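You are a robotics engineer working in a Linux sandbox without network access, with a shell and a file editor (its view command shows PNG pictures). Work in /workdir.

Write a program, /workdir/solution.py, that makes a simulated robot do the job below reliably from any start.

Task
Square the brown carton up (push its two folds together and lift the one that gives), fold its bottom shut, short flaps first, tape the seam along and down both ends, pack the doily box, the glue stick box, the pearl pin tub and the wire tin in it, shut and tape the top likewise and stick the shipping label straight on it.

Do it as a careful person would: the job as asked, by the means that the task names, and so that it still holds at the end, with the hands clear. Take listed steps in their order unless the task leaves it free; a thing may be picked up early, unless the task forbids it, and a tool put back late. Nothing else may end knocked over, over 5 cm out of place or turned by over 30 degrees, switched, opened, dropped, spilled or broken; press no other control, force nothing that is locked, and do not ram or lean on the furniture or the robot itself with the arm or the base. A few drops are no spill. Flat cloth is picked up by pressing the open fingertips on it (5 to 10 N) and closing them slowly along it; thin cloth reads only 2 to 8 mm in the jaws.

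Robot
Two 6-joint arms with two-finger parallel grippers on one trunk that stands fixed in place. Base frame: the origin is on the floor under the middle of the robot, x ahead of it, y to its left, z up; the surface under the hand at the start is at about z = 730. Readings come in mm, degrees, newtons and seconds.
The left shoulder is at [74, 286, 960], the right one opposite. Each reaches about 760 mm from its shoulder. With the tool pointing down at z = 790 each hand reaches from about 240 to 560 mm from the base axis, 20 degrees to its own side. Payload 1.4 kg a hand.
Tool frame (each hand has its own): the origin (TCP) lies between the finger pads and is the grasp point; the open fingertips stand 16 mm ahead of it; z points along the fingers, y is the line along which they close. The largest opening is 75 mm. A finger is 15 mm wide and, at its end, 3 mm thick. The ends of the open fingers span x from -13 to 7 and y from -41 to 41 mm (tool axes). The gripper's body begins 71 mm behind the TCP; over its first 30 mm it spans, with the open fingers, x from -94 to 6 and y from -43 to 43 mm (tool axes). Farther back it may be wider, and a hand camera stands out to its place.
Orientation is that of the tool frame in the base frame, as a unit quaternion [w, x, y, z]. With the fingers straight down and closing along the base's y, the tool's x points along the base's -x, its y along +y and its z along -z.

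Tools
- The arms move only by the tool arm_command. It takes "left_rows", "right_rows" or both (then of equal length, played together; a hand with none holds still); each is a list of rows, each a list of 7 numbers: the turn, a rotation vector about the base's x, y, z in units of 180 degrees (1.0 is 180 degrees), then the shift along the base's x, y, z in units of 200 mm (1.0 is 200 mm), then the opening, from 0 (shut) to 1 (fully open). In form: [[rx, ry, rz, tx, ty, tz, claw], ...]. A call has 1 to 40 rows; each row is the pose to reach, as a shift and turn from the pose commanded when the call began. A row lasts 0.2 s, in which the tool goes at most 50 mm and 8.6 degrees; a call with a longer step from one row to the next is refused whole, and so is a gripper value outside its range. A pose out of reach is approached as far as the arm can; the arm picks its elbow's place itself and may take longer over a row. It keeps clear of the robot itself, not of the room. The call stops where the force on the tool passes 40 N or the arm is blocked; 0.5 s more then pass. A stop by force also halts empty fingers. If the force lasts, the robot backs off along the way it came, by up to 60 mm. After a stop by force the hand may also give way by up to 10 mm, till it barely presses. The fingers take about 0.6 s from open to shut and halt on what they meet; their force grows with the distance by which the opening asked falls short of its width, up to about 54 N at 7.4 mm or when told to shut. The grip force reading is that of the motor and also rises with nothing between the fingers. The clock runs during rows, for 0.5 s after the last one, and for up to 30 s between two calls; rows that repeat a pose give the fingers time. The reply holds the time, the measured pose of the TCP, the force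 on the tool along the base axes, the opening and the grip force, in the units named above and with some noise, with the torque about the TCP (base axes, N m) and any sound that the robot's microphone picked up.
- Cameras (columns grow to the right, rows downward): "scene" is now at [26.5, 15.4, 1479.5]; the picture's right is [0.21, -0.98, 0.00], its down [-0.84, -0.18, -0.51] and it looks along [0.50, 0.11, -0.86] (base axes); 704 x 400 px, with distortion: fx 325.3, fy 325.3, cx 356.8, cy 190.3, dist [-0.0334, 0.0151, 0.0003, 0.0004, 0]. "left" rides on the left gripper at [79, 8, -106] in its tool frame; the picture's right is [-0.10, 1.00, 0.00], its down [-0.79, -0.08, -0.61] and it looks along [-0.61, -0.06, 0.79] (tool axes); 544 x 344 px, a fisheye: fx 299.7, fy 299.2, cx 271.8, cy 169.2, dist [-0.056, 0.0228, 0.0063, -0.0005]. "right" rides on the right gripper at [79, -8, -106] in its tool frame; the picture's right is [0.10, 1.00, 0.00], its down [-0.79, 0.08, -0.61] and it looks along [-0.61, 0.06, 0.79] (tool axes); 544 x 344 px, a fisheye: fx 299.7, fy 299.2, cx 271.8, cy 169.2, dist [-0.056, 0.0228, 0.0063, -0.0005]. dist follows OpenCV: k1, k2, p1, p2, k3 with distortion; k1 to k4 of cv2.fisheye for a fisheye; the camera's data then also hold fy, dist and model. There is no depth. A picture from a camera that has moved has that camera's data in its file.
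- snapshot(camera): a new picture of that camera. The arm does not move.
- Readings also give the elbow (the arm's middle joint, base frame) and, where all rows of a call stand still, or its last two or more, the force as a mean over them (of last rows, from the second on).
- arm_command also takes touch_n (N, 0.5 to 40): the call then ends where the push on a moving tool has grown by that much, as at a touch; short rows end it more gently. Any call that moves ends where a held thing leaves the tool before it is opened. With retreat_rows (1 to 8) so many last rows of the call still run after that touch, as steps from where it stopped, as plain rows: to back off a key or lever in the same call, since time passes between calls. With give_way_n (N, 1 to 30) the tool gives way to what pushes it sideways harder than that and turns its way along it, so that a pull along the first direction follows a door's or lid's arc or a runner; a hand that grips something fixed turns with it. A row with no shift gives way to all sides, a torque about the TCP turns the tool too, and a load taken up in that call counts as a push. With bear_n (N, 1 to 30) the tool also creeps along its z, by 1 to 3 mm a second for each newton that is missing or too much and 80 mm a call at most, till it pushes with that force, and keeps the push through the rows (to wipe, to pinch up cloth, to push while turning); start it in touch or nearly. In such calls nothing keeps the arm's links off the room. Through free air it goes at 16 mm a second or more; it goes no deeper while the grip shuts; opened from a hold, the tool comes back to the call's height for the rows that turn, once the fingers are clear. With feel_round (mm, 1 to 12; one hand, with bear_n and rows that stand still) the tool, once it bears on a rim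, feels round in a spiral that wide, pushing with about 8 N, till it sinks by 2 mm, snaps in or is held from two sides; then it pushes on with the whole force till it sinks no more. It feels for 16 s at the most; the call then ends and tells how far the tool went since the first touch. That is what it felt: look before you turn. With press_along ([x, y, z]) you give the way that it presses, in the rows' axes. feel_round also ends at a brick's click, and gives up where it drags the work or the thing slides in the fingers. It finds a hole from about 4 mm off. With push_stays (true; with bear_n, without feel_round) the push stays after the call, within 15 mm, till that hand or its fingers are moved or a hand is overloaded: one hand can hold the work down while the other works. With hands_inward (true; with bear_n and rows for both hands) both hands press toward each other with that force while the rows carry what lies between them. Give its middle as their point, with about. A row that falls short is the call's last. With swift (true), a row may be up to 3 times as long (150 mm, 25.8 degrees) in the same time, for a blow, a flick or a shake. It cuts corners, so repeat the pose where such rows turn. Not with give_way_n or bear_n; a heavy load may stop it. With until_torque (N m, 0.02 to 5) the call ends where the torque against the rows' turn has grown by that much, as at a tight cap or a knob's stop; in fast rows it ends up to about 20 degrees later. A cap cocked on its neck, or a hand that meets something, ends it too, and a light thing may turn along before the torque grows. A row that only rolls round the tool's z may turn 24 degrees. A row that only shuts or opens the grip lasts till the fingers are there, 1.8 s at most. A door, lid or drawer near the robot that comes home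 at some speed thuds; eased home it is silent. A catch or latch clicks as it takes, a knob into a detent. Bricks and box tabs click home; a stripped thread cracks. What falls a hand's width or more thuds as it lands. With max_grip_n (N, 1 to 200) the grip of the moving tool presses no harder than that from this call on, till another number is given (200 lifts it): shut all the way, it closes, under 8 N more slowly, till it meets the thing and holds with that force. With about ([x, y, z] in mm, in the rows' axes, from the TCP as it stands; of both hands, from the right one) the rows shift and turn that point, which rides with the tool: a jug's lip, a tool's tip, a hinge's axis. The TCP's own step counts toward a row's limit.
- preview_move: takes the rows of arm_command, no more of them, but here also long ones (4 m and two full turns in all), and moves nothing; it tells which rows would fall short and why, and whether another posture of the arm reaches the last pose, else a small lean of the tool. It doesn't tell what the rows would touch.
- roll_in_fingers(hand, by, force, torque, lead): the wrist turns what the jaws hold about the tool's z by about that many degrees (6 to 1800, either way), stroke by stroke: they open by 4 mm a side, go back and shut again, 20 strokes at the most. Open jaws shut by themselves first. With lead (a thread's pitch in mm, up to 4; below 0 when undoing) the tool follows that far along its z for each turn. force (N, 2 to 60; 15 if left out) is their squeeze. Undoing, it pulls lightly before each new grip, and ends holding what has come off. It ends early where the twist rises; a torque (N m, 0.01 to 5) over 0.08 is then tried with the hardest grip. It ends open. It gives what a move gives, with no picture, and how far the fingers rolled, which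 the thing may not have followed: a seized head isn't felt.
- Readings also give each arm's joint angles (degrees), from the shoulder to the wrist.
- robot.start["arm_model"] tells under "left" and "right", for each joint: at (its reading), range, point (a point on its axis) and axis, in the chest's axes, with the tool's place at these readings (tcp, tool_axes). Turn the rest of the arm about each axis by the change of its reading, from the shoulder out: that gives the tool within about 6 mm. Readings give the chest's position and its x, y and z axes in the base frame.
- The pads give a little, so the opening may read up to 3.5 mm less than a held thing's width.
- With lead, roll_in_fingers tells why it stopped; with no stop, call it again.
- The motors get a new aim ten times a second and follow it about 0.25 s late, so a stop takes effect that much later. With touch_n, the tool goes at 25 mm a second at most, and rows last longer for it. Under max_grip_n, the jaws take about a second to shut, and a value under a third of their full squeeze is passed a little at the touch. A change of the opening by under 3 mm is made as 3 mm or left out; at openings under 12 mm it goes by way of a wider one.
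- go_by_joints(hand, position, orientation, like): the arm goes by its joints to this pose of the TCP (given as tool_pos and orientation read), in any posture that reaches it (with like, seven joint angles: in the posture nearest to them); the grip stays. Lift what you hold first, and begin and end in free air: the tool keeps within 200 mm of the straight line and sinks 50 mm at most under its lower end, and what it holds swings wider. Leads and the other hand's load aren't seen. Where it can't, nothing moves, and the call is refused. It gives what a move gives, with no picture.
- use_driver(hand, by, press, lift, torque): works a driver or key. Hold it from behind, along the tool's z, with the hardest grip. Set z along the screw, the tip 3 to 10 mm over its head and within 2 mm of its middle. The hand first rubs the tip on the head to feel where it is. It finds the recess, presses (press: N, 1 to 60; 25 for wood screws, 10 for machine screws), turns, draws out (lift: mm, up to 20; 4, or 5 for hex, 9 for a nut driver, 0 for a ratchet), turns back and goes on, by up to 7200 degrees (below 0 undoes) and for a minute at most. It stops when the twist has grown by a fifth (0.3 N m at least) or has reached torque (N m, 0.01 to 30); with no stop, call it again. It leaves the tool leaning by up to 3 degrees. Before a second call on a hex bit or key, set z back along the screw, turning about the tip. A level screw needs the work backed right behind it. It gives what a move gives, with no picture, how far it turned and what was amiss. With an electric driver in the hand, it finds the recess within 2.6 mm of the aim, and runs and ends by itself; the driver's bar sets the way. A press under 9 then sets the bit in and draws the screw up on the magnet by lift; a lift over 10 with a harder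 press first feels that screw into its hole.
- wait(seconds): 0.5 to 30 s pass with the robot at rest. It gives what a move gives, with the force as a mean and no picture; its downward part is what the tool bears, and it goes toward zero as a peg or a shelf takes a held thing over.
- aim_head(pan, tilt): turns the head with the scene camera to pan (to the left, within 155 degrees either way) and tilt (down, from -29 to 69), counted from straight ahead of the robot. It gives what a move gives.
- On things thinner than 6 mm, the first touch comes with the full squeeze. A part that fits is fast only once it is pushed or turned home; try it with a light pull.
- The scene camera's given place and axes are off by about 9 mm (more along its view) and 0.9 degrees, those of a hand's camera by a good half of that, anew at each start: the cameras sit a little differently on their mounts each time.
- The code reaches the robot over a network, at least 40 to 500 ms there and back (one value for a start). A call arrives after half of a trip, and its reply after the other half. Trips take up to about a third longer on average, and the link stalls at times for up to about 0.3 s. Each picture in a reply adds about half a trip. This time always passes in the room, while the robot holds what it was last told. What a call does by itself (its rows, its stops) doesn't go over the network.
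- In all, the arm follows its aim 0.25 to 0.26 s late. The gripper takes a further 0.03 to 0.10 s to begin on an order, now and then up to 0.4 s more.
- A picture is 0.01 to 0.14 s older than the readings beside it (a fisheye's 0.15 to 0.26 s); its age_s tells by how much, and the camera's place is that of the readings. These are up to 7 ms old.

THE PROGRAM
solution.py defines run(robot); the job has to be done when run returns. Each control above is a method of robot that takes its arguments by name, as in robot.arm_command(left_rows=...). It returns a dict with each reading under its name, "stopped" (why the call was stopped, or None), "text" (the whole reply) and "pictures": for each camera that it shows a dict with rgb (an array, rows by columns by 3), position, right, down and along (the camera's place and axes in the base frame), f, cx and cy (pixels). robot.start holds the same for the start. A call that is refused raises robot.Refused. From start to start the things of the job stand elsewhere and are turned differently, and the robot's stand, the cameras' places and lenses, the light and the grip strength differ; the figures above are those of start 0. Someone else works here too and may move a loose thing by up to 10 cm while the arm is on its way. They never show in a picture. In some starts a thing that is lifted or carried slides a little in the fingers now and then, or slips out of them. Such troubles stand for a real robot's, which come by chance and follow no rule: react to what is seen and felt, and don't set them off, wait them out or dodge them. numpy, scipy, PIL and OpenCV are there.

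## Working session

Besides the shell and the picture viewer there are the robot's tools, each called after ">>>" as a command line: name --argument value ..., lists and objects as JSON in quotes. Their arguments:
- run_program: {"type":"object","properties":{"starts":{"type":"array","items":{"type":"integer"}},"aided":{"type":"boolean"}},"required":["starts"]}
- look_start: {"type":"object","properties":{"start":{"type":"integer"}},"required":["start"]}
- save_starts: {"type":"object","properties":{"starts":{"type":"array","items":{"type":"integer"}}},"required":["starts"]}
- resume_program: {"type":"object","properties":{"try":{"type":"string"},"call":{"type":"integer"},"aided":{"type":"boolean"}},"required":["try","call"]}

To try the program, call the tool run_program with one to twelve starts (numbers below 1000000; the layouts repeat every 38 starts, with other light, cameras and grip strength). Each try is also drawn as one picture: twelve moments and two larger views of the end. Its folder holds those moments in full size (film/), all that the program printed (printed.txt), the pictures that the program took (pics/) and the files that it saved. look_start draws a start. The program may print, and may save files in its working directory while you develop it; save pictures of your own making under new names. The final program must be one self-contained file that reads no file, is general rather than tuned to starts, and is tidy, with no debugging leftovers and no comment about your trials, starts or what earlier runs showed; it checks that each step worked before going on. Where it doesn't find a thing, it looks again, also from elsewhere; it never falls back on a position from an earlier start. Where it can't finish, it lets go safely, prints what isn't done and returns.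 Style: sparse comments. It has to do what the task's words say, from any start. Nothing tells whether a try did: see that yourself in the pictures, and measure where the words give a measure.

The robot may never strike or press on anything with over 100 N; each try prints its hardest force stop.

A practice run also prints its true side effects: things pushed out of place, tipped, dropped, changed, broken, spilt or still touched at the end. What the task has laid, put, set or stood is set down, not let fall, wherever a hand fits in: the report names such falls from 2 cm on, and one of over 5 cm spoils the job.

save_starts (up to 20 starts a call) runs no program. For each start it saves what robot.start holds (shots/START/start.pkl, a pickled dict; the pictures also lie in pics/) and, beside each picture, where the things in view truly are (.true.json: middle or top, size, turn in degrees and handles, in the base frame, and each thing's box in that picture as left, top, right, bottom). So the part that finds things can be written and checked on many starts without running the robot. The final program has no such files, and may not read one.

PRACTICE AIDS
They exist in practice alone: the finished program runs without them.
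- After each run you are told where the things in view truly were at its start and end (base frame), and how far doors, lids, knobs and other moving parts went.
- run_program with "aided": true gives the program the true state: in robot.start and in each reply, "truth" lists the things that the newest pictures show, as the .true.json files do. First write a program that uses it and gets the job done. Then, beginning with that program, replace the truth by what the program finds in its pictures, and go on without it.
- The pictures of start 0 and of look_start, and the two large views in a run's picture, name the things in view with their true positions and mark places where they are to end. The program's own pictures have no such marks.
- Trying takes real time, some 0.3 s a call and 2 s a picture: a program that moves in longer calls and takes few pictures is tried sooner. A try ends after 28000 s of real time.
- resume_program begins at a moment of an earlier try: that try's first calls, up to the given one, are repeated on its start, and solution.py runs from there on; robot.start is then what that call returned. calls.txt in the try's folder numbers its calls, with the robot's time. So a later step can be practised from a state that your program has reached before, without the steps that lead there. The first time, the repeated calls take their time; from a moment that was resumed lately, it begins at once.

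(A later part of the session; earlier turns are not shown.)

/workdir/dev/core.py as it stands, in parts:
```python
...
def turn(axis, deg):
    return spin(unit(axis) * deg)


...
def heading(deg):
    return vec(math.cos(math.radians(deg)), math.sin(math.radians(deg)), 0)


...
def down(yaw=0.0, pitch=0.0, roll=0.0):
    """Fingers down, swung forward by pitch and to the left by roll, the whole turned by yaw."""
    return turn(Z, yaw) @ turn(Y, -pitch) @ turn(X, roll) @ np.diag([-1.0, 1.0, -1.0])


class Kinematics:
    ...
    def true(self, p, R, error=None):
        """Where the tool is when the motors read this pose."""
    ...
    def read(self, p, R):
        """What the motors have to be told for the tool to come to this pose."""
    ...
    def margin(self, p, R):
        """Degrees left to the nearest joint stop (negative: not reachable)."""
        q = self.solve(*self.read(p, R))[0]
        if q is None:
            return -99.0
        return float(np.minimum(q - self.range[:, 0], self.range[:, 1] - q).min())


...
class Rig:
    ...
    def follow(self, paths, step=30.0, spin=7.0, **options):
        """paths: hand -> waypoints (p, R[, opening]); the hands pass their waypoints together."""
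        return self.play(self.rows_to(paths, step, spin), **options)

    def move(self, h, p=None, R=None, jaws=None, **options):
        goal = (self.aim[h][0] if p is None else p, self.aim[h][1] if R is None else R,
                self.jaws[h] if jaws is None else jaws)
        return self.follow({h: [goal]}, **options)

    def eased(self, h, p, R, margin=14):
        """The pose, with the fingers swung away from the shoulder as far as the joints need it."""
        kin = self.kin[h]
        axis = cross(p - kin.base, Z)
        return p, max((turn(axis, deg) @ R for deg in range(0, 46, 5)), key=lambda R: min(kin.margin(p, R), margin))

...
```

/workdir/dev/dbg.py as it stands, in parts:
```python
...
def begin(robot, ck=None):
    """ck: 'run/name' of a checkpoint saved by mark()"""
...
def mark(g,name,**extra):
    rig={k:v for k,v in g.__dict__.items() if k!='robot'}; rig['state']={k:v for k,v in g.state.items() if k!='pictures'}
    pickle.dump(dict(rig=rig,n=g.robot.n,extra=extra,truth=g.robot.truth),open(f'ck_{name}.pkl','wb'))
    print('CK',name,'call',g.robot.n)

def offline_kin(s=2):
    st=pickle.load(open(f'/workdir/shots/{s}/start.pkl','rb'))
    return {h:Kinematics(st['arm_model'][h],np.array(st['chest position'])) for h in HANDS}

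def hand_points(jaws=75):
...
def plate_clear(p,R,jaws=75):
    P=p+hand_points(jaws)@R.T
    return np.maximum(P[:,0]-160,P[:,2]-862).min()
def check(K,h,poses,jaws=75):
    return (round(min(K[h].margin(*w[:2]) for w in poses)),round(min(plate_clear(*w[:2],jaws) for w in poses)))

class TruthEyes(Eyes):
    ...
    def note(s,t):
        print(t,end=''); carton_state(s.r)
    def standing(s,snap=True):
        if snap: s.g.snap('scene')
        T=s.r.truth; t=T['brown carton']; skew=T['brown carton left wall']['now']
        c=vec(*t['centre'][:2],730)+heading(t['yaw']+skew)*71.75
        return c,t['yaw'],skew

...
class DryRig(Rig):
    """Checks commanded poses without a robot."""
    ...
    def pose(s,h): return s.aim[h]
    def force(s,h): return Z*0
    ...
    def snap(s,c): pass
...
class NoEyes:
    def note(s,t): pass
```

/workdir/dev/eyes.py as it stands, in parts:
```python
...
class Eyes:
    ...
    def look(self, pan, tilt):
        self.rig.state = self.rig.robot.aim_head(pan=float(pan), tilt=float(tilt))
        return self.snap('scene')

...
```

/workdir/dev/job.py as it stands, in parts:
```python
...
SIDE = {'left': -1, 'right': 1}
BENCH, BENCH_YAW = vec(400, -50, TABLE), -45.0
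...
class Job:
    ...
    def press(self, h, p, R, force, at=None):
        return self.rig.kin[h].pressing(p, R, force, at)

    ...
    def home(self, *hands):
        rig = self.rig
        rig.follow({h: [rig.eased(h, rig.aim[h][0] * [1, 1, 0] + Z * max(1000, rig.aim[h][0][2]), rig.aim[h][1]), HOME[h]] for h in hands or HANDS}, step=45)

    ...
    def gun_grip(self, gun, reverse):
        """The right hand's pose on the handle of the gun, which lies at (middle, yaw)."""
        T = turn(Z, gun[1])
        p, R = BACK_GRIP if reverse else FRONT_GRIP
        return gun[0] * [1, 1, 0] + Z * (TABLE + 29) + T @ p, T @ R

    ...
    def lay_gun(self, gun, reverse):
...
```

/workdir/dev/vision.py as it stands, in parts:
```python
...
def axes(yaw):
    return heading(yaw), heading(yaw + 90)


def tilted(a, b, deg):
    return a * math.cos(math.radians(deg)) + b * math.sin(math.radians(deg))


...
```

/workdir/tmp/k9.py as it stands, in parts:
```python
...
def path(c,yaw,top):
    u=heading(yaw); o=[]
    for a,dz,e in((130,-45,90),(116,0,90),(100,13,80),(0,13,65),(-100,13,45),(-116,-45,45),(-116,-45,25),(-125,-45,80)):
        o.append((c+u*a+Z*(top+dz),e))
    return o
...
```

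```bash
cd /workdir; cat > tmp/things.py <<'E'
import json,glob,numpy as np
def things(s):
    T={}
    for f in sorted(glob.glob(f'/workdir/shots/{s}/pics/*.true.json')):
        for t in json.load(open(f))['things']: T.setdefault(t['name'],t)
    return T
if __name__=='__main__':
  for s in range(38):
    T=things(s); o=f'{s:2d}'
    for n,sh in (('brown carton',0),('pearl pin tub',-300),('wire tin',-300),('doily box',300),('glue stick box',300),('shipping label',300),('teal tape gun',0)):
        t=T.get(n)
        if not t: o+=' |'+' '*(18 if n[0] in 'pw' else 14); continue
        c=t['centre']; o+=f' |{c[0]:4.0f},{c[1]:4.0f}'
        if n[0] not in 'pw': o+=f' {t["yaw"]:4.0f}'
        if sh: o+=f' r{np.hypot(c[0]-60,c[1]-sh):3.0f}'
    print(o)
E
python3 tmp/things.py
```

```text
 0 | 324, -78  -70 | 581,-277 r522 | 639,-344 r581 | 226, 128 -132 r239 | 236, 282   23 r177 | 521, 232  -92 r466 | 451,-472   24
 1 | 374, -62  -79 | 769,-385 r714 | 683,-338 r624 | 421, 171   13 r383 | 384, 356   84 r329 | 549, 273  -90 r490 | 507,-485   21
 2 | 386,   0  -88 | 630,-142 r591 | 788,-315 r728 | 496, 194  -64 r449 | 346, 247  -36 r291 | 539, 330  -91 r480 | 497,-400   16
 3 |               | 433,-229 r380 | 445,-408 r400 | 642,  86  -51 r620 | 723, 376 -149 r667 | 781, 204 -135 r727 | 215,-301  -24
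 4 | 386,-143  -83 | 602,-252 r544 | 658,-312 r598 | 390,  85  -10 r394 | 331, 309  155 r271 | 562, 288  -84 r502 | 474,-450   20
 5 | 319, -80  -51 | 593,-295 r533 | 653,-371 r597 | 430, 112  -31 r415 | 284, 119 -145 r288 | 567, 284 -113 r507 | 436,-485   21
 6 | 428,-118  -79 | 703,-320 r643 | 748,-397 r695 | 341, 159   22 r314 | 407, 292  -25 r347 | 580, 295 -113 r520 | 497,-482   16
 7 | 306,-113  -93 | 527,-245 r470 | 618,-343 r560 | 319, 128   50 r311 | 334, 320    7 r275 | 496, 265  -85 r437 | 436,-485   21
 8 | 356, -30  -43 | 587,-252 r529 | 712,-293 r652 | 326, 211    2 r280 | 340, 405  -35 r299 | 474, 318  -86 r414 | 430,-409   22
 9 | 330, -93  -61 | 576,-238 r520 | 581,-337 r522 | 431, 116 -151 r414 | 339, 202  131 r296 | 546, 307 -126 r486 | 436,-485   21
10 | 352, -16  -63 | 581,-236 r525 | 682,-313 r622 | 326, 185  142 r290 | 262, 298 -101 r202 | 494, 233  -94 r439 | 485,-448   21
11 | 304,   9  -79 | 543,-206 r492 | 677,-305 r617 | 423, 225  -44 r371 | 331, 340    8 r274 | 479, 343  -90 r421 | 436,-415   21
12 | 352, -94  -71 | 611,-205 r559 | 634,-303 r574 | 457, 192   98 r411 | 370, 343  -96 r313 | 537, 329 -108 r478 | 435,-413   18
13 | 412, -67  -62 | 684,-189 r634 | 700,-291 r640 | 299, 249  -45 r244 | 485, 130  -23 r458 | 604, 332  -95 r545 |              
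14 | 391,  30 -103 | 481,-271 r422 | 466,-406 r420 | 601, 160  122 r559 | 646, 314  145 r586 | 776, 184 -132 r725 | 216,-301  -22
15 | 344, -55  -79 | 554,-174 r510 | 647,-262 r588 | 384, 159  -24 r353 | 213, 169 -135 r201 | 553, 342  -74 r495 | 436,-399   25
16 | 391, -15  -64 | 664,-210 r611 | 773,-369 r716 | 280, 210  -43 r238 | 380, 414  -90 r340 | 484, 299  -97 r424 | 507,-414   17
17 | 326, -56  -95 | 585,-191 r536 | 650,-298 r590 | 404, 209  165 r356 | 352, 323   35 r293 | 537, 341 -106 r479 | 426,-393   20
18 | 345,-151  -86 | 570,-269 r511 | 655,-322 r595 | 376,  83   55 r383 | 221, 193   18 r193 | 506, 264  -94 r447 |              
19 | 333, -49  -96 | 561,-150 r523 | 648,-288 r588 | 438, 147  127 r408 | 331, 259   36 r274 | 457, 318  -87 r397 | 439,-407   23
20 | 318, -67  -84 | 564,-211 r512 | 662,-318 r602 | 411, 161  153 r378 | 276, 283  136 r217 | 543, 318  -90 r483 | 431,-415   19
21 | 339, -26  -79 | 614,-276 r555 | 708,-323 r648 | 356, 159  -53 r328 | 365, 272  -28 r306 | 514, 308  -90 r454 | 471,-450   21
22 | 304, -62  -79 | 600,-338 r541 | 537,-290 r477 | 412, 103  -50 r403 | 332, 221   30 r283 | 479, 273  -90 r420 | 436,-485   21
23 | 404,-105  -61 | 640,-212 r587 | 676,-320 r616 | 442, 174   41 r402 | 270, 258   13 r214 | 546, 273  -73 r487 |              
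24 | 342, -72  -60 | 567,-272 r508 | 630,-340 r571 | 477, 101 -173 r462 | 312, 208  116 r268 | 488, 291 -117 r428 | 444,-456   17
25 | 410, -97  -79 | 648,-321 r588 | 765,-383 r710 | 505, 123   43 r479 | 398, 264   -5 r340 | 585, 237  -90 r529 | 542,-521   21
26 | 389,   5  -64 | 652,-204 r600 | 779,-335 r720 | 395, 240  -17 r340 | 474, 403 -164 r427 | 593, 317  -88 r533 | 513,-411   22
27 | 370,-140  -46 | 640,-212 r587 | 660,-338 r601 | 255, 150   28 r246 | 290, 306 -171 r230 | 576, 304 -101 r516 | 471,-450   21
28 | 342, -32  -81 | 698,-347 r640 | 560,-187 r513 | 269, 211  115 r227 | 493, 204  -40 r444 | 562, 346 -103 r504 | 449,-402   19
29 | 281,  27  -70 | 546,-166 r504 | 660,-282 r600 | 400, 227   68 r348 | 227, 381   26 r186 | 500, 349  -70 r443 | 406,-374   28
30 | 395,-155  -84 | 577,-211 r525 | 680,-352 r622 | 451, 204   25 r403 | 444,  51   54 r458 | 649, 278 -116 r589 |              
31 | 317,   5  -68 | 580,-155 r540 | 561,-241 r504 | 319, 233  -16 r268 | 342, 420  -10 r306 | 493, 332  -81 r434 | 436,-415   21
32 | 306,  61  -82 | 534, -91 r518 | 616,-209 r563 | 437, 261  166 r379 | 296, 402   -3 r257 | 527, 411  -93 r480 | 440,-343   15
33 | 312, -11 -103 | 550,-273 r491 | 639,-374 r584 | 418, 181  -30 r377 | 312, 272  128 r254 | 563, 295 -100 r503 | 436,-485   21
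34 | 304, -42  -91 | 527, -98 r509 | 637,-257 r579 | 317, 188   38 r280 | 257, 385   52 r215 | 512, 351  -84 r455 | 411,-377   25
35 | 431, -73  -81 | 680,-191 r630 | 763,-317 r703 | 439, 168  -38 r401 | 353, 294  138 r293 | 593, 283  -83 r533 | 538,-452   23
36 | 304,   9  -79 | 540,-205 r489 | 612,-267 r553 | 443, 191  102 r398 | 357, 405 -164 r315 | 479, 343  -90 r421 | 436,-415   21
37 | 374, -62  -79 | 612,-283 r552 | 753,-391 r699 | 461, 132  -40 r435 | 486, 372   38 r432 | 549, 273  -90 r490 | 507,-485   21
```

```bash
cd /workdir; cat > tmp/f2.py <<'E'
import sys; sys.path.insert(0,'/workdir/dev')
from dbg import *
from job import *
K=offline_kin()
for c,yaw in ((vec(400,-50,730),-45),(vec(370,-20,730),-45),(vec(370,-20,730),-65),(vec(350,0,730),-90)):
    u,v=axes(yaw); print(c,yaw)
    for h in HANDS:
        for a,pitch in ((-34,-22),(-34,-15),(-62,0),(-6,0)):
            print('  ',h,a,pitch,[check(K,h,[(c+u*a+Z*z,down(yaw,pitch))],60) for z in (35,75,120,160,200,230)])
E
python3 tmp/f2.py
```

```text
[400. -50. 730.] -45
   left -34 -22 [(-99, 171), (-99, 171), (-99, 171), (-99, 174), (-99, 184), (-99, 184)]
   left -34 -15 [(-99, 159), (-99, 159), (-99, 159), (-99, 167), (-99, 182), (-99, 182)]
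   left -62 0 [(36, 115), (29, 115), (21, 115), (13, 131), (3, 154), (-7, 154)]
   left -6 0 [(17, 154), (9, 154), (-99, 154), (-99, 154), (-99, 171), (-99, 193)]
   right -34 -22 [(38, 171), (32, 171), (24, 171), (17, 174), (8, 184), (2, 184)]
   right -34 -15 [(41, 159), (34, 159), (26, 159), (19, 167), (10, 182), (4, 182)]
   right -62 0 [(34, 115), (34, 115), (30, 115), (22, 131), (14, 154), (7, 154)]
   right -6 0 [(42, 154), (37, 154), (29, 154), (21, 154), (12, 171), (5, 193)]
[370. -20. 730.] -45
   left -34 -22 [(-99, 141), (-99, 141), (-99, 141), (-99, 153), (-99, 154), (-99, 154)]
   left -34 -15 [(10, 129), (4, 129), (-6, 129), (-99, 148), (-99, 152), (-99, 152)]
   left -62 0 [(44, 85), (37, 85), (29, 96), (21, 124), (12, 124), (5, 131)]
   left -6 0 [(32, 124), (26, 124), (18, 124), (9, 136), (-3, 163), (-99, 163)]
   right -34 -22 [(41, 141), (36, 141), (28, 141), (21, 153), (13, 154), (6, 154)]
   right -34 -15 [(38, 129), (38, 129), (30, 129), (22, 148), (14, 152), (7, 152)]
   right -62 0 [(28, 85), (28, 85), (28, 96), (23, 124), (14, 124), (7, 131)]
   right -6 0 [(36, 124), (36, 124), (30, 124), (22, 136), (13, 163), (7, 163)]
[370. -20. 730.] -65
   left -34 -22 [(-99, 152), (-99, 152), (-99, 152), (-99, 152), (-99, 152), (-99, 152)]
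   left -34 -15 [(12, 150), (6, 150), (-3, 150), (-16, 150), (-99, 150), (-99, 150)]
   left -62 0 [(44, 126), (37, 126), (29, 126), (21, 132), (12, 133), (5, 142)]
   left -6 0 [(33, 149), (26, 149), (18, 149), (10, 149), (-2, 156), (-99, 156)]
   right -34 -22 [(20, 152), (20, 152), (20, 152), (20, 152), (20, 152), (19, 152)]
   right -34 -15 [(18, 150), (18, 150), (18, 150), (18, 150), (18, 150), (16, 150)]
   right -62 0 [(9, 126), (9, 126), (9, 126), (9, 132), (9, 133), (6, 142)]
   right -6 0 [(16, 149), (16, 149), (16, 149), (16, 149), (15, 156), (9, 156)]
[350.   0. 730.] -90
   left -34 -22 [(17, 137), (11, 137), (4, 137), (-4, 137), (-14, 137), (-27, 137)]
   left -34 -15 [(26, 137), (20, 137), (13, 137), (5, 137), (-4, 137), (-12, 137)]
   left -62 0 [(48, 137), (41, 137), (32, 137), (24, 137), (16, 137), (9, 141)]
   left -6 0 [(41, 137), (34, 137), (26, 137), (18, 137), (9, 137), (2, 141)]
   right -34 -22 [(-13, 137), (-13, 137), (-13, 137), (-13, 137), (-13, 137), (-13, 137)]
   right -34 -15 [(-14, 137), (-14, 137), (-14, 137), (-14, 137), (-14, 137), (-14, 137)]
   right -62 0 [(-20, 137), (-20, 137), (-20, 137), (-20, 137), (-20, 137), (-20, 141)]
   right -6 0 [(-14, 137), (-14, 137), (-14, 137), (-14, 137), (-14, 137), (-14, 141)]
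```

```bash
cd /workdir; grep -c "def turn_over" dev/job.py; python3 - <<'E'
s=open('dev/job.py').read()
if 'def turn_over' not in s:
    s+='''
    def carry(self, start, yaw, goal, goal_yaw, roll=0.0, lift=lambda t: 0.0, force=5.0):
        """Clamps the end walls between both hands, along the axis through start, and brings that to the goal."""
        rig = self.rig

        def clamp(t, gap=0.0, push=0.0, up=0.0):
            way = yaw + (goal_yaw - yaw) * t
            u = heading(way)
            middle = start + (goal - start) * t + Z * up
            R = {'left': down(way, 60), 'right': turn(u, roll * (1 - t)) @ down(way, -8)}
            poses = {}
            for h, corner, jaws in (('left', vec(-8, 0, 16), 0), ('right', vec(7, 0, 16), 66)):
                tip = middle + u * SIDE[h] * (LENGTH / 2 + BOARD + gap)
                poses[h] = *self.press(h, tip - R[h] @ corner, R[h], -u * SIDE[h] * push, tip), jaws
            return poses

        def go(*poses, **options):
            rig.follow({h: [p[h] for p in poses] for h in HANDS}, **options)

        def clear(t):
            return {h: (*rig.eased(h, *pose[:2]), pose[2]) for h, pose in clamp(t, 35, 0, 190).items()}

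        go(clear(0), clamp(0, 25, 0, 60), clamp(0, 22), step=35)
        go(clamp(0, 0, force / 2), clamp(0, 0, force), step=6)
        rig.snap('scene'); self.eyes.note(('clamped', rig.force('left'), rig.force('right'), np.dot(rig.pose('right')[0] - rig.pose('left')[0], heading(yaw))))
        go(*(clamp(t, 0, force, lift(t)) for t in np.linspace(0, 1, 13)), step=14, spin=5)
        rig.snap('scene'); self.eyes.note(('turned', rig.force('left'), rig.force('right')))
        go(clamp(1, 0, force, -3 if roll else 0), step=6)
        rig.snap('scene'); self.eyes.note(('down', rig.force('left'), rig.force('right')))
        go(clamp(1), clamp(1, 20), step=8)
        go(clamp(1, 25, 0, 60), clear(1), step=35)

    def tip(self, axis, yaw, goal, goal_yaw, below, beyond):
        """A quarter turn away from the robot. The carton reaches so far below the axis and beyond it."""
        def lift(t):
            return 16 + np.dot(tilted(X, Y, 90 * t)[:2], (below, beyond)) - below - (beyond - below) * t
        self.carry(axis + Z * below, yaw, goal + Z * beyond, goal_yaw, 90.0, lift)

    def turn_over(self, c, yaw):
        pass
'''
    open('dev/job.py','w').write(s)
E
cat > solution.py <<'E'
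import sys; sys.path.insert(0,'/workdir/dev'); sys.path.insert(0,'/workdir/tmp')
from dbg import *
from job import *
PACK=vec(355,0,730)
def run(robot):
    robot,g,ex=begin(robot,'065/taped'); robot.quiet=2; robot.strict=True
    e=TruthEyes(g); j=Job(g,e); j.mark=lambda n: mark(g,n)
    try:
        park=ex['park']; p,R=j.gun_grip(park,True); g.move('right',p+Z*200,R); j.lay_gun(park,True); j.home('right')
        e.look(0,60); c,yaw,skew=e.standing(); mark(g,'parked',park=park)
        j.tip(c,yaw,BENCH,BENCH_YAW,116,73.5); g.snap('scene'); e.note('lying'); mark(g,'lying')
        u,v=axes(BENCH_YAW)
        j.tip(BENCH-v*22,BENCH_YAW,PACK,BENCH_YAW,73.5,69.3); j.home(); g.snap('scene'); e.note('open'); mark(g,'open',park=park)
    except Halt: g.snap('scene')
if __name__=='__main__':
    g=DryRig(verbose=2); j=Job(g,NoEyes()); u,v=axes(BENCH_YAW)
    j.tip(BENCH,BENCH_YAW,BENCH,BENCH_YAW,116,73.5); j.tip(BENCH-v*22,BENCH_YAW,PACK,BENCH_YAW,73.5,69.3); j.home()
    j.carry(PACK+Z*70,-45,vec(425,-50,800),-45)
    for pitch in (-20,-15,-10,0): print(pitch,[check(g.kin,'left',[(PACK-u*34+Z*z,down(-45,pitch))],60) for z in (35,75,120,160,200,230)])
E
python3 solution.py
```

```text
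0
   go:295 < carry:300 {'l': 14, 'r': -7} gap 231 plate 14
   go:295 < carry:301 {'l': 15, 'r': -11} gap 185 plate 17
   go:295 < carry:303 {'l': 18, 'r': -10} gap 143 plate 38
   go:295 < carry:305 {'l': 18, 'r': 15} gap 144 plate 39
   go:295 < carry:307 {'l': 13, 'r': 16} gap 148 plate 15
   go:295 < carry:308 {'l': 13, 'r': 3} gap 202 plate 12
   go:295 < carry:300 {'l': 13, 'r': -15} gap 206 plate -3
   go:295 < carry:301 {'l': 14, 'r': -19} gap 185 plate 2
   go:295 < carry:303 {'l': 3, 'r': -18} gap 144 plate -6
   go:295 < carry:305 {'l': 2, 'r': 24} gap 144 plate -6
   go:295 < carry:307 {'l': -3, 'r': 26} gap 149 plate -30
   go:295 < carry:308 {'l': -2, 'r': 14} gap 202 plate -31
   home:24 < <module>:17 {'l': 25, 'r': 19} gap 210 plate 115
   go:295 < carry:300 {'l': -3, 'r': 14} gap 201 plate -32
   go:295 < carry:301 {'l': -2, 'r': 26} gap 144 plate -28
   go:295 < carry:303 {'l': 2, 'r': 10} gap 143 plate -6
   go:295 < carry:305 {'l': 22, 'r': 10} gap 143 plate 59
   go:295 < carry:307 {'l': 17, 'r': 6} gap 148 plate 40
   go:295 < carry:308 {'l': 17, 'r': -99} gap -99 plate 35
-20 [(8, 122), (3, 122), (-6, 129), (-15, 139), (-99, 139), (-99, 139)]
-15 [(18, 114), (12, 114), (4, 122), (-4, 137), (-15, 137), (-99, 139)]
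-10 [(27, 105), (21, 105), (13, 114), (5, 135), (-5, 135), (-14, 138)]
0 [(43, 90), (37, 90), (28, 101), (21, 129), (12, 129), (5, 136)]
```

```bash
cd /workdir; cat > tmp/f3.py <<'E'
import sys; sys.path.insert(0,'/workdir/dev')
from dbg import *
from job import *
K=offline_kin(); HP=hand_points(66)
print('                    ',''.join(f'{p:4d} ' for p in range(-40,101,10)))
for lean in (-8,-20):
  for mid,yaw in ((vec(400,-50,846),-45),(vec(400,-50,803),-45),(vec(430,-20,803),-45),(vec(370,-20,803),-45),(vec(355,0,803),-45),(vec(355,0,803),-60),(vec(400,-50,803),-60),(vec(400,-50,803),-30)):
    u,v=axes(yaw); s=''
    for phi in range(-40,101,10):
        R=turn(u,phi)@down(yaw,lean); p=mid+u*103.5-R@vec(7,0,16)
        s+=f'{K["right"].margin(p,R):4.0f}'+('T' if (p+HP@R.T)[:,2].min()<738 else 'P' if plate_clear(p,R)<10 else ' ')
    print(lean,mid,yaw,s)
for mid,yaw in ((vec(400,-50,803),-45),(vec(355,0,800),-45),(vec(355,0,800),-60)):
  u,v=axes(yaw)
  for dy,pitch,roll in ((0,60,0),(-25,60,0),(-40,65,0),(0,50,-60),(0,45,-90),(0,45,90),(0,30,90),(0,30,-90)):
    R=down(yaw+dy,pitch)@turn(Z,roll); H=hand_points(0)@R.T; tipk=np.abs(hand_points(0)[:,2]-16)<1
    inw=H@u; p=mid-u*(103.5+inw[tipk].max())-R[:,2]*16+u*(R[:,2]@u)*16
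    print(mid,yaw,dy,pitch,roll,check(K,'left',[(p,R)],0),check(K,'left',[(p-u*22,R)],0),'wall',round(inw[tipk].max()-inw[~tipk&(hand_points(0)[:,2]<-40)].max()),'low',round((p+H)[:,2].min()-730))
E
python3 tmp/f3.py
```

```text
                      -40  -30  -20  -10    0   10   20   30   40   50   60   70   80   90  100 
-8 [400. -50. 846.] -45  -99  -99  -99  -99   12   29   45   60   57   51   45   40   14  -11  -31 
-8 [400. -50. 803.] -45  -99  -99  -99   -3   20   37   52   62   57   51   45   32    8  -15  -33T
-8 [430. -20. 803.] -45  -99  -99  -99  -99    5   29   47   59   58   53   48   35   12   -8  -25T
-8 [370. -20. 803.] -45  -99  -99  -99    7   25   42   57   57   55   47   41   23   -1  -22  -38T
-8 [355.   0. 803.] -45  -99  -99  -99    9   27   44   53   53   52   44   38   18   -5  -25  -40T
-8 [355.   0. 803.] -60  -99  -99    3   21   37   38   38   38   36   28   23   -2  -24  -41  -53T
-8 [400. -50. 803.] -60  -99  -99   -9   14   31   47   48   48   46   38   32   10  -12  -31  -45T
-8 [400. -50. 803.] -30  -99  -99  -99  -99   -0   23   39   52   52   44   36   29   23   -1  -26T
-20 [400. -50. 846.] -45  -99  -99  -99  -99   -2   17   32   47   47   40   33   27   23   -3  -29 
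-20 [400. -50. 803.] -45  -99  -99  -99  -99    7   25   40   54   47   40   33   27   23   -7  -31T
-20 [430. -20. 803.] -45  -99  -99  -99  -99  -99   15   34   50   48   42   36   31   25   -0  -21T
-20 [370. -20. 803.] -45  -99  -99  -99   -4   16   32   47   54   48   42   36   31   13  -13  -34T
-20 [355.   0. 803.] -45  -99  -99  -99    1   20   35   51   55   50   44   39   33    8  -16  -36T
-20 [355.   0. 803.] -60  -99  -21    3   20   35   44   45   45   43   35   30    8  -14  -33  -47T
-20 [400. -50. 803.] -60  -99  -99  -16    9   26   41   54   54   52   47   41   23   -1  -22  -39T
-20 [400. -50. 803.] -30  -99  -99  -99  -99  -99  -99   18   32   44   36   27   19   12    8  -31T
[400. -50. 803.] -45 0 60 0 (17, 29) (12, 14) wall 10 low 58
[400. -50. 803.] -45 -25 60 0 (22, 80) (17, 71) wall 0 low 58
[400. -50. 803.] -45 -40 65 0 (28, 113) (24, 97) wall -1 low 44
[400. -50. 803.] -45 0 50 -60 (22, 10) (17, -5) wall 8 low 68
[400. -50. 803.] -45 0 45 -90 (23, 22) (18, 22) wall 25 low 71
[400. -50. 803.] -45 0 45 90 (24, 28) (19, 13) wall 25 low 71
[400. -50. 803.] -45 0 30 90 (37, 38) (33, 22) wall 3 low 72
[400. -50. 803.] -45 0 30 -90 (34, 48) (33, 39) wall 3 low 72
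[355.   0. 800.] -45 0 60 0 (2, -16) (-3, -31) wall 10 low 55
[355.   0. 800.] -45 -25 60 0 (8, 41) (3, 26) wall 0 low 55
[355.   0. 800.] -45 -40 65 0 (15, 68) (11, 52) wall -1 low 41
[355.   0. 800.] -45 0 50 -60 (7, -25) (2, -28) wall 8 low 65
[355.   0. 800.] -45 0 45 -90 (8, 8) (3, 8) wall 25 low 68
[355.   0. 800.] -45 0 45 90 (9, -17) (4, -23) wall 25 low 68
[355.   0. 800.] -45 0 30 90 (23, 0) (18, -15) wall 3 low 68
[355.   0. 800.] -45 0 30 -90 (22, 31) (18, 31) wall 3 low 68
[355.   0. 800.] -60 0 60 0 (7, 39) (3, 28) wall 10 low 55
[355.   0. 800.] -60 -25 60 0 (22, 90) (20, 79) wall 0 low 55
[355.   0. 800.] -60 -40 65 0 (23, 104) (23, 93) wall -1 low 41
[355.   0. 800.] -60 0 50 -60 (17, 2) (14, -5) wall 8 low 65
[355.   0. 800.] -60 0 45 -90 (19, 19) (15, 14) wall 25 low 68
[355.   0. 800.] -60 0 45 90 (7, 11) (2, 0) wall 25 low 68
[355.   0. 800.] -60 0 30 90 (14, 17) (12, 6) wall 3 low 68
[355.   0. 800.] -60 0 30 -90 (31, 35) (27, 31) wall 3 low 68
```

```bash
cd /workdir; python3 - <<'E'
s=open('dev/job.py').read()
s=s[:s.index("    def carry(self")]+'''    def carry(self, start, yaw, goal, goal_yaw, swing=(15, 15), lift=lambda t: 0.0):
        """Clamps the end walls between both hands, along the axis through start, and brings that to the goal."""
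        rig = self.rig

        def clamp(t, gap=0.0, push=0.0, up=0.0):
            way = yaw + (goal_yaw - yaw) * t
            u = heading(way)
            middle = start + (goal - start) * t + Z * up
            R = {'left': down(way + 90, 0, -35), 'right': turn(u, np.interp(t, (0, 1), swing)) @ down(way, -8)}
            poses = {}
            for h, corner, jaws in (('left', vec(0, -3, 16), 0), ('right', vec(7, 0, 16), 66)):
                tip = middle + u * SIDE[h] * (LENGTH / 2 + BOARD + gap)
                poses[h] = *self.press(h, tip - R[h] @ corner, R[h], -u * SIDE[h] * push, tip), jaws
            return poses

        def go(*poses, **options):
            rig.follow({h: [p[h] for p in poses] for h in HANDS}, **options)

        def clear(t, up):
            return {h: (*rig.eased(h, *pose[:2]), pose[2]) for h, pose in clamp(t, 30, 0, up).items()}

        go(clear(0, 170), clear(0, 70), clamp(0, 22), step=35)
        go(clamp(0, 0, 2.5), clamp(0, 0, 5), step=6)
        rig.snap('scene'); self.eyes.note(('clamped', rig.force('left'), rig.force('right'), np.dot(rig.pose('right')[0] - rig.pose('left')[0], heading(yaw))))
        go(*(clamp(t, 0, 5, lift(t)) for t in np.linspace(0, 1, 13)), step=14, spin=5)
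        rig.snap('scene'); self.eyes.note(('turned', rig.force('left'), rig.force('right')))
        if lift(1):
            go(clamp(1, 0, 3.5), clamp(1, 0, 2, -6), step=5)
        rig.snap('scene'); self.eyes.note(('down', rig.force('left'), rig.force('right')))
        go(clamp(1), clamp(1, 20), step=8)
        go(clear(1, 70), clear(1, 170), step=35)

    def tip(self, axis, yaw, goal, goal_yaw, below, beyond):
        """A quarter turn away from the robot. The carton reaches so far below the axis and beyond it."""
        def lift(t):
            return 14 + np.dot(tilted(X, Y, 75 * t)[:2], (below, beyond)) - below - (beyond - below) * t
        self.carry(axis + Z * below, yaw, goal + Z * beyond, goal_yaw, (75, 0), lift)
'''
open('dev/job.py','w').write(s)
E
python3 solution.py | head -19; python3 -c "
import sys; sys.path.insert(0,'dev')
from dbg import *
print(down(45,0,-35)@vec(0,-3,0)@heading(-45))"
```

```text
   go:295 < carry:300 {'l': 23, 'r': 24} gap 227 plate 68
   go:295 < carry:301 {'l': 32, 'r': 28} gap 173 plate 69
   go:295 < carry:303 {'l': 33, 'r': 9} gap 141 plate 75
   go:295 < carry:306 {'l': 32, 'r': 10} gap 141 plate 36
   go:295 < carry:308 {'l': 28, 'r': 16} gap 156 plate 35
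   go:295 < carry:309 {'l': 29, 'r': 17} gap 200 plate 49
   go:295 < carry:300 {'l': 27, 'r': 24} gap 204 plate 26
   go:295 < carry:301 {'l': 28, 'r': 19} gap 172 plate 26
   go:295 < carry:303 {'l': 20, 'r': 21} gap 142 plate 45
   go:295 < carry:306 {'l': 17, 'r': 21} gap 142 plate 18
   go:295 < carry:308 {'l': 13, 'r': 26} gap 156 plate 20
   go:295 < carry:309 {'l': 14, 'r': 16} gap 204 plate 35
   home:24 < <module>:17 {'l': 23, 'r': 20} gap 206 plate 120
   go:295 < carry:300 {'l': 12, 'r': 14} gap 205 plate 22
   go:295 < carry:301 {'l': 13, 'r': 50} gap 146 plate 23
   go:295 < carry:303 {'l': 18, 'r': 38} gap 145 plate 30
   go:295 < carry:308 {'l': 33, 'r': 37} gap 149 plate 42
   go:295 < carry:309 {'l': 33, 'r': 19} gap 207 plate 58
-20 [(8, 122), (3, 122), (-6, 129), (-15, 139), (-99, 139), (-99, 139)]
2.4574561328669753
```

```bash
cd /workdir; sed -i 's/j.tip(c,yaw,BENCH,BENCH_YAW,116,73.5); g.snap/j.tip(c,yaw,vec(392,-25,730),BENCH_YAW,116,73.5); g.snap/; s/j.tip(BENCH-v\*22,BENCH_YAW,PACK,BENCH_YAW,73.5,69.3); j.home(); g.snap/j.tip(vec(392,-25,730)-v*22,BENCH_YAW,PACK,BENCH_YAW,73.5,69.3); j.home(); g.snap/' solution.py; grep -n "j.tip" solution.py
```

```text
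11:        j.tip(c,yaw,vec(392,-25,730),BENCH_YAW,116,73.5); g.snap('scene'); e.note('lying'); mark(g,'lying')
13:        j.tip(vec(392,-25,730)-v*22,BENCH_YAW,PACK,BENCH_YAW,73.5,69.3); j.home(); g.snap('scene'); e.note('open'); mark(g,'open',park=park)
17:    j.tip(BENCH,BENCH_YAW,BENCH,BENCH_YAW,116,73.5); j.tip(BENCH-v*22,BENCH_YAW,PACK,BENCH_YAW,73.5,69.3); j.home()
```

>>> resume_program --try "runs/065_start2" --call 191 --aided true

```text
start 2: the program ran to its end; ended at 376 s after 32 calls; force stops 0; side effects: none; picture: runs/066_start2/film.png
truly, at the start (base frame, mm): brown carton middle [386.0, 0.0, 732.0], turned -88.0 degrees; doily box middle [496.0, 194.0, 746.0], turned -64.0 degrees; brown carton inside top [347.0, -1.0, 803.0], turned -88.0 degrees; glue stick box middle [346.0, 247.0, 741.0], turned -36.0 degrees; pearl pin tub middle [630.0, -142.0, 747.0], turned 127.0 degrees; wire tin middle [788.0, -315.0, 743.0], turned 159.0 degrees; shipping label middle [539.0, 330.0, 805.0], turned -91.0 degrees; doily ruffle middle [202.0, 558.0, 769.0], turned -16.0 degrees; doily ruffle middle [285.0, 574.0, 769.0], turned 31.0 degrees; doily ruffle middle [186.0, 643.0, 769.0], turned -157.0 degrees; doily ruffle middle [268.0, 659.0, 769.0], turned -110.0 degrees; ribbon bow middle [390.0, 595.0, 762.0], turned 101.0 degrees; teal tape gun middle [497.0, -400.0, 759.0], turned 16.0 degrees; pick board middle [277.0, 617.0, 743.0], turned -79.0 degrees; doily ruffle middle [351.0, 675.0, 769.0], turned -63.0 degrees; brown carton right bottom flap middle [315.0, -173.0, 734.0], turned to -0.0 degrees (shut 90.0, open 0.0)
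truly, at the end (base frame, mm): brown carton middle [313.0, -44.0, 846.0], turned -43.0 degrees; doily box middle [496.0, 194.0, 746.0], turned -64.0 degrees; brown carton inside top [362.0, 9.0, 886.0], turned -43.0 degrees; glue stick box middle [346.0, 247.0, 741.0], turned -36.0 degrees; pearl pin tub middle [630.0, -142.0, 747.0], turned 127.0 degrees; wire tin middle [788.0, -315.0, 743.0], turned 159.0 degrees; shipping label middle [539.0, 330.0, 805.0], turned -91.0 degrees; doily ruffle middle [285.0, 574.0, 769.0], turned 31.0 degrees; doily ruffle middle [202.0, 558.0, 769.0], turned -16.0 degrees; teal tape gun middle [458.0, -373.0, 759.0], turned 63.0 degrees; ribbon bow middle [390.0, 595.0, 762.0], turned 101.0 degrees; brown carton left wall middle [290.0, 76.0, 846.0], turned to 87.5 degrees (shut 90.0, open 0.0); pick board middle [277.0, 617.0, 743.0], turned -79.0 degrees; brown carton left bottom flap middle [315.0, 51.0, 888.0], turned to 89.9 degrees (shut 90.0, open 0.0); doily ruffle middle [268.0, 659.0, 769.0], turned -110.0 degrees; doily ruffle middle [186.0, 643.0, 769.0], turned -157.0 degrees
truly, parts that move: brown carton right bottom flap turns from 90 (shut) to 0 (open) degrees: -0 at the start, -0 to 159.1 on the way, 90.5 at the end; brown carton left wall turns from 90 (shut) to 0 (open) degrees: 81.8 at the start, 77 to 89 on the way, 87.5 at the end; brown carton left bottom flap turns from 90 (shut) to 0 (open) degrees: 0 at the start, -5.1 to 98 on the way, 89.9 at the end; brown carton left top flap turns from 90 (shut) to 0 (open) degrees: 0 at the start, 0 to 2.6 on the way, 1.5 at the end; brown carton back wall turns from 90 (shut) to 0 (open) degrees: 98.2 at the start, 91 to 103 on the way, 92.5 at the end; brown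 carton back bottom flap turns from 90 (shut) to 0 (open) degrees: 0 at the start, -1.3 to 90.4 on the way, 90.1 at the end; brown carton back top flap turns from 90 (shut) to 0 (open) degrees: 0 at the start, -5.3 to 3.5 on the way, 2.6 at the end; brown carton right wall turns from 90 (shut) to 0 (open) degrees: 81.8 at the start, 77 to 89 on the way, 87.5 at the end
gun hang [ 1.7 -1.6  2.2] [-0.2 -0.3  0.1] [-1.1  0.9 -2.7] [-0.29, 0.05, -0.01]
CK parked call 202
('clamped', array([-4.2,  4.2, -0.9]), array([ 4.1, -4.6, -0.9]), np.float64(221.82075583083483))   T c[358, -111, 846] y-44 t90 bbf=90 fbf=90 lbf=90 lw=88 rbf=91
('turned', array([-2.9,  3.6,  1.9]), array([ 1.9, -5.3,  0.4]))   T c[345, -75, 846] y-43 t90 bbf=90 fbf=90 lbf=90 lw=88 rbf=91
('down', array([-2.4,  1.6,  2.3]), array([ 1.6, -1.7,  0.3]))   T c[345, -76, 846] y-43 t90 bbf=90 fbf=90 lbf=90 lw=88 rbf=91
lying   T c[344, -76, 846] y-43 t90 bbf=90 fbf=90 lbf=90 lw=88 rbf=91
CK lying call 212
('clamped', array([-3.9,  4.8,  0.8]), array([ 4.5, -3.9,  1. ]), np.float64(220.10985763853859))   T c[346, -76, 847] y-42 t90 bbf=90 fbf=90 lbf=90 lw=88 rbf=91 rtf=3
('turned', array([-4. ,  3.1,  1.8]), array([ 0.6, -5.2, -0.4]))   T c[349, -14, 906] y-41 t124 bbf=90 btf=3 fbf=90 lbf=90 lw=88 rbf=91 rtf=5
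('down', array([-2. ,  1.2, -1.7]), array([ 2.6, -1.9,  0.1]))   T c[313, -43, 847] y-43 t90 bbf=90 btf=3 fbf=90 lbf=90 ltf=3 lw=88 rbf=90 rtf=2
open   T c[313, -44, 846] y-43 t90 bbf=90 btf=3 fbf=90 lbf=90 lw=88 rbf=90
CK open call 223
```

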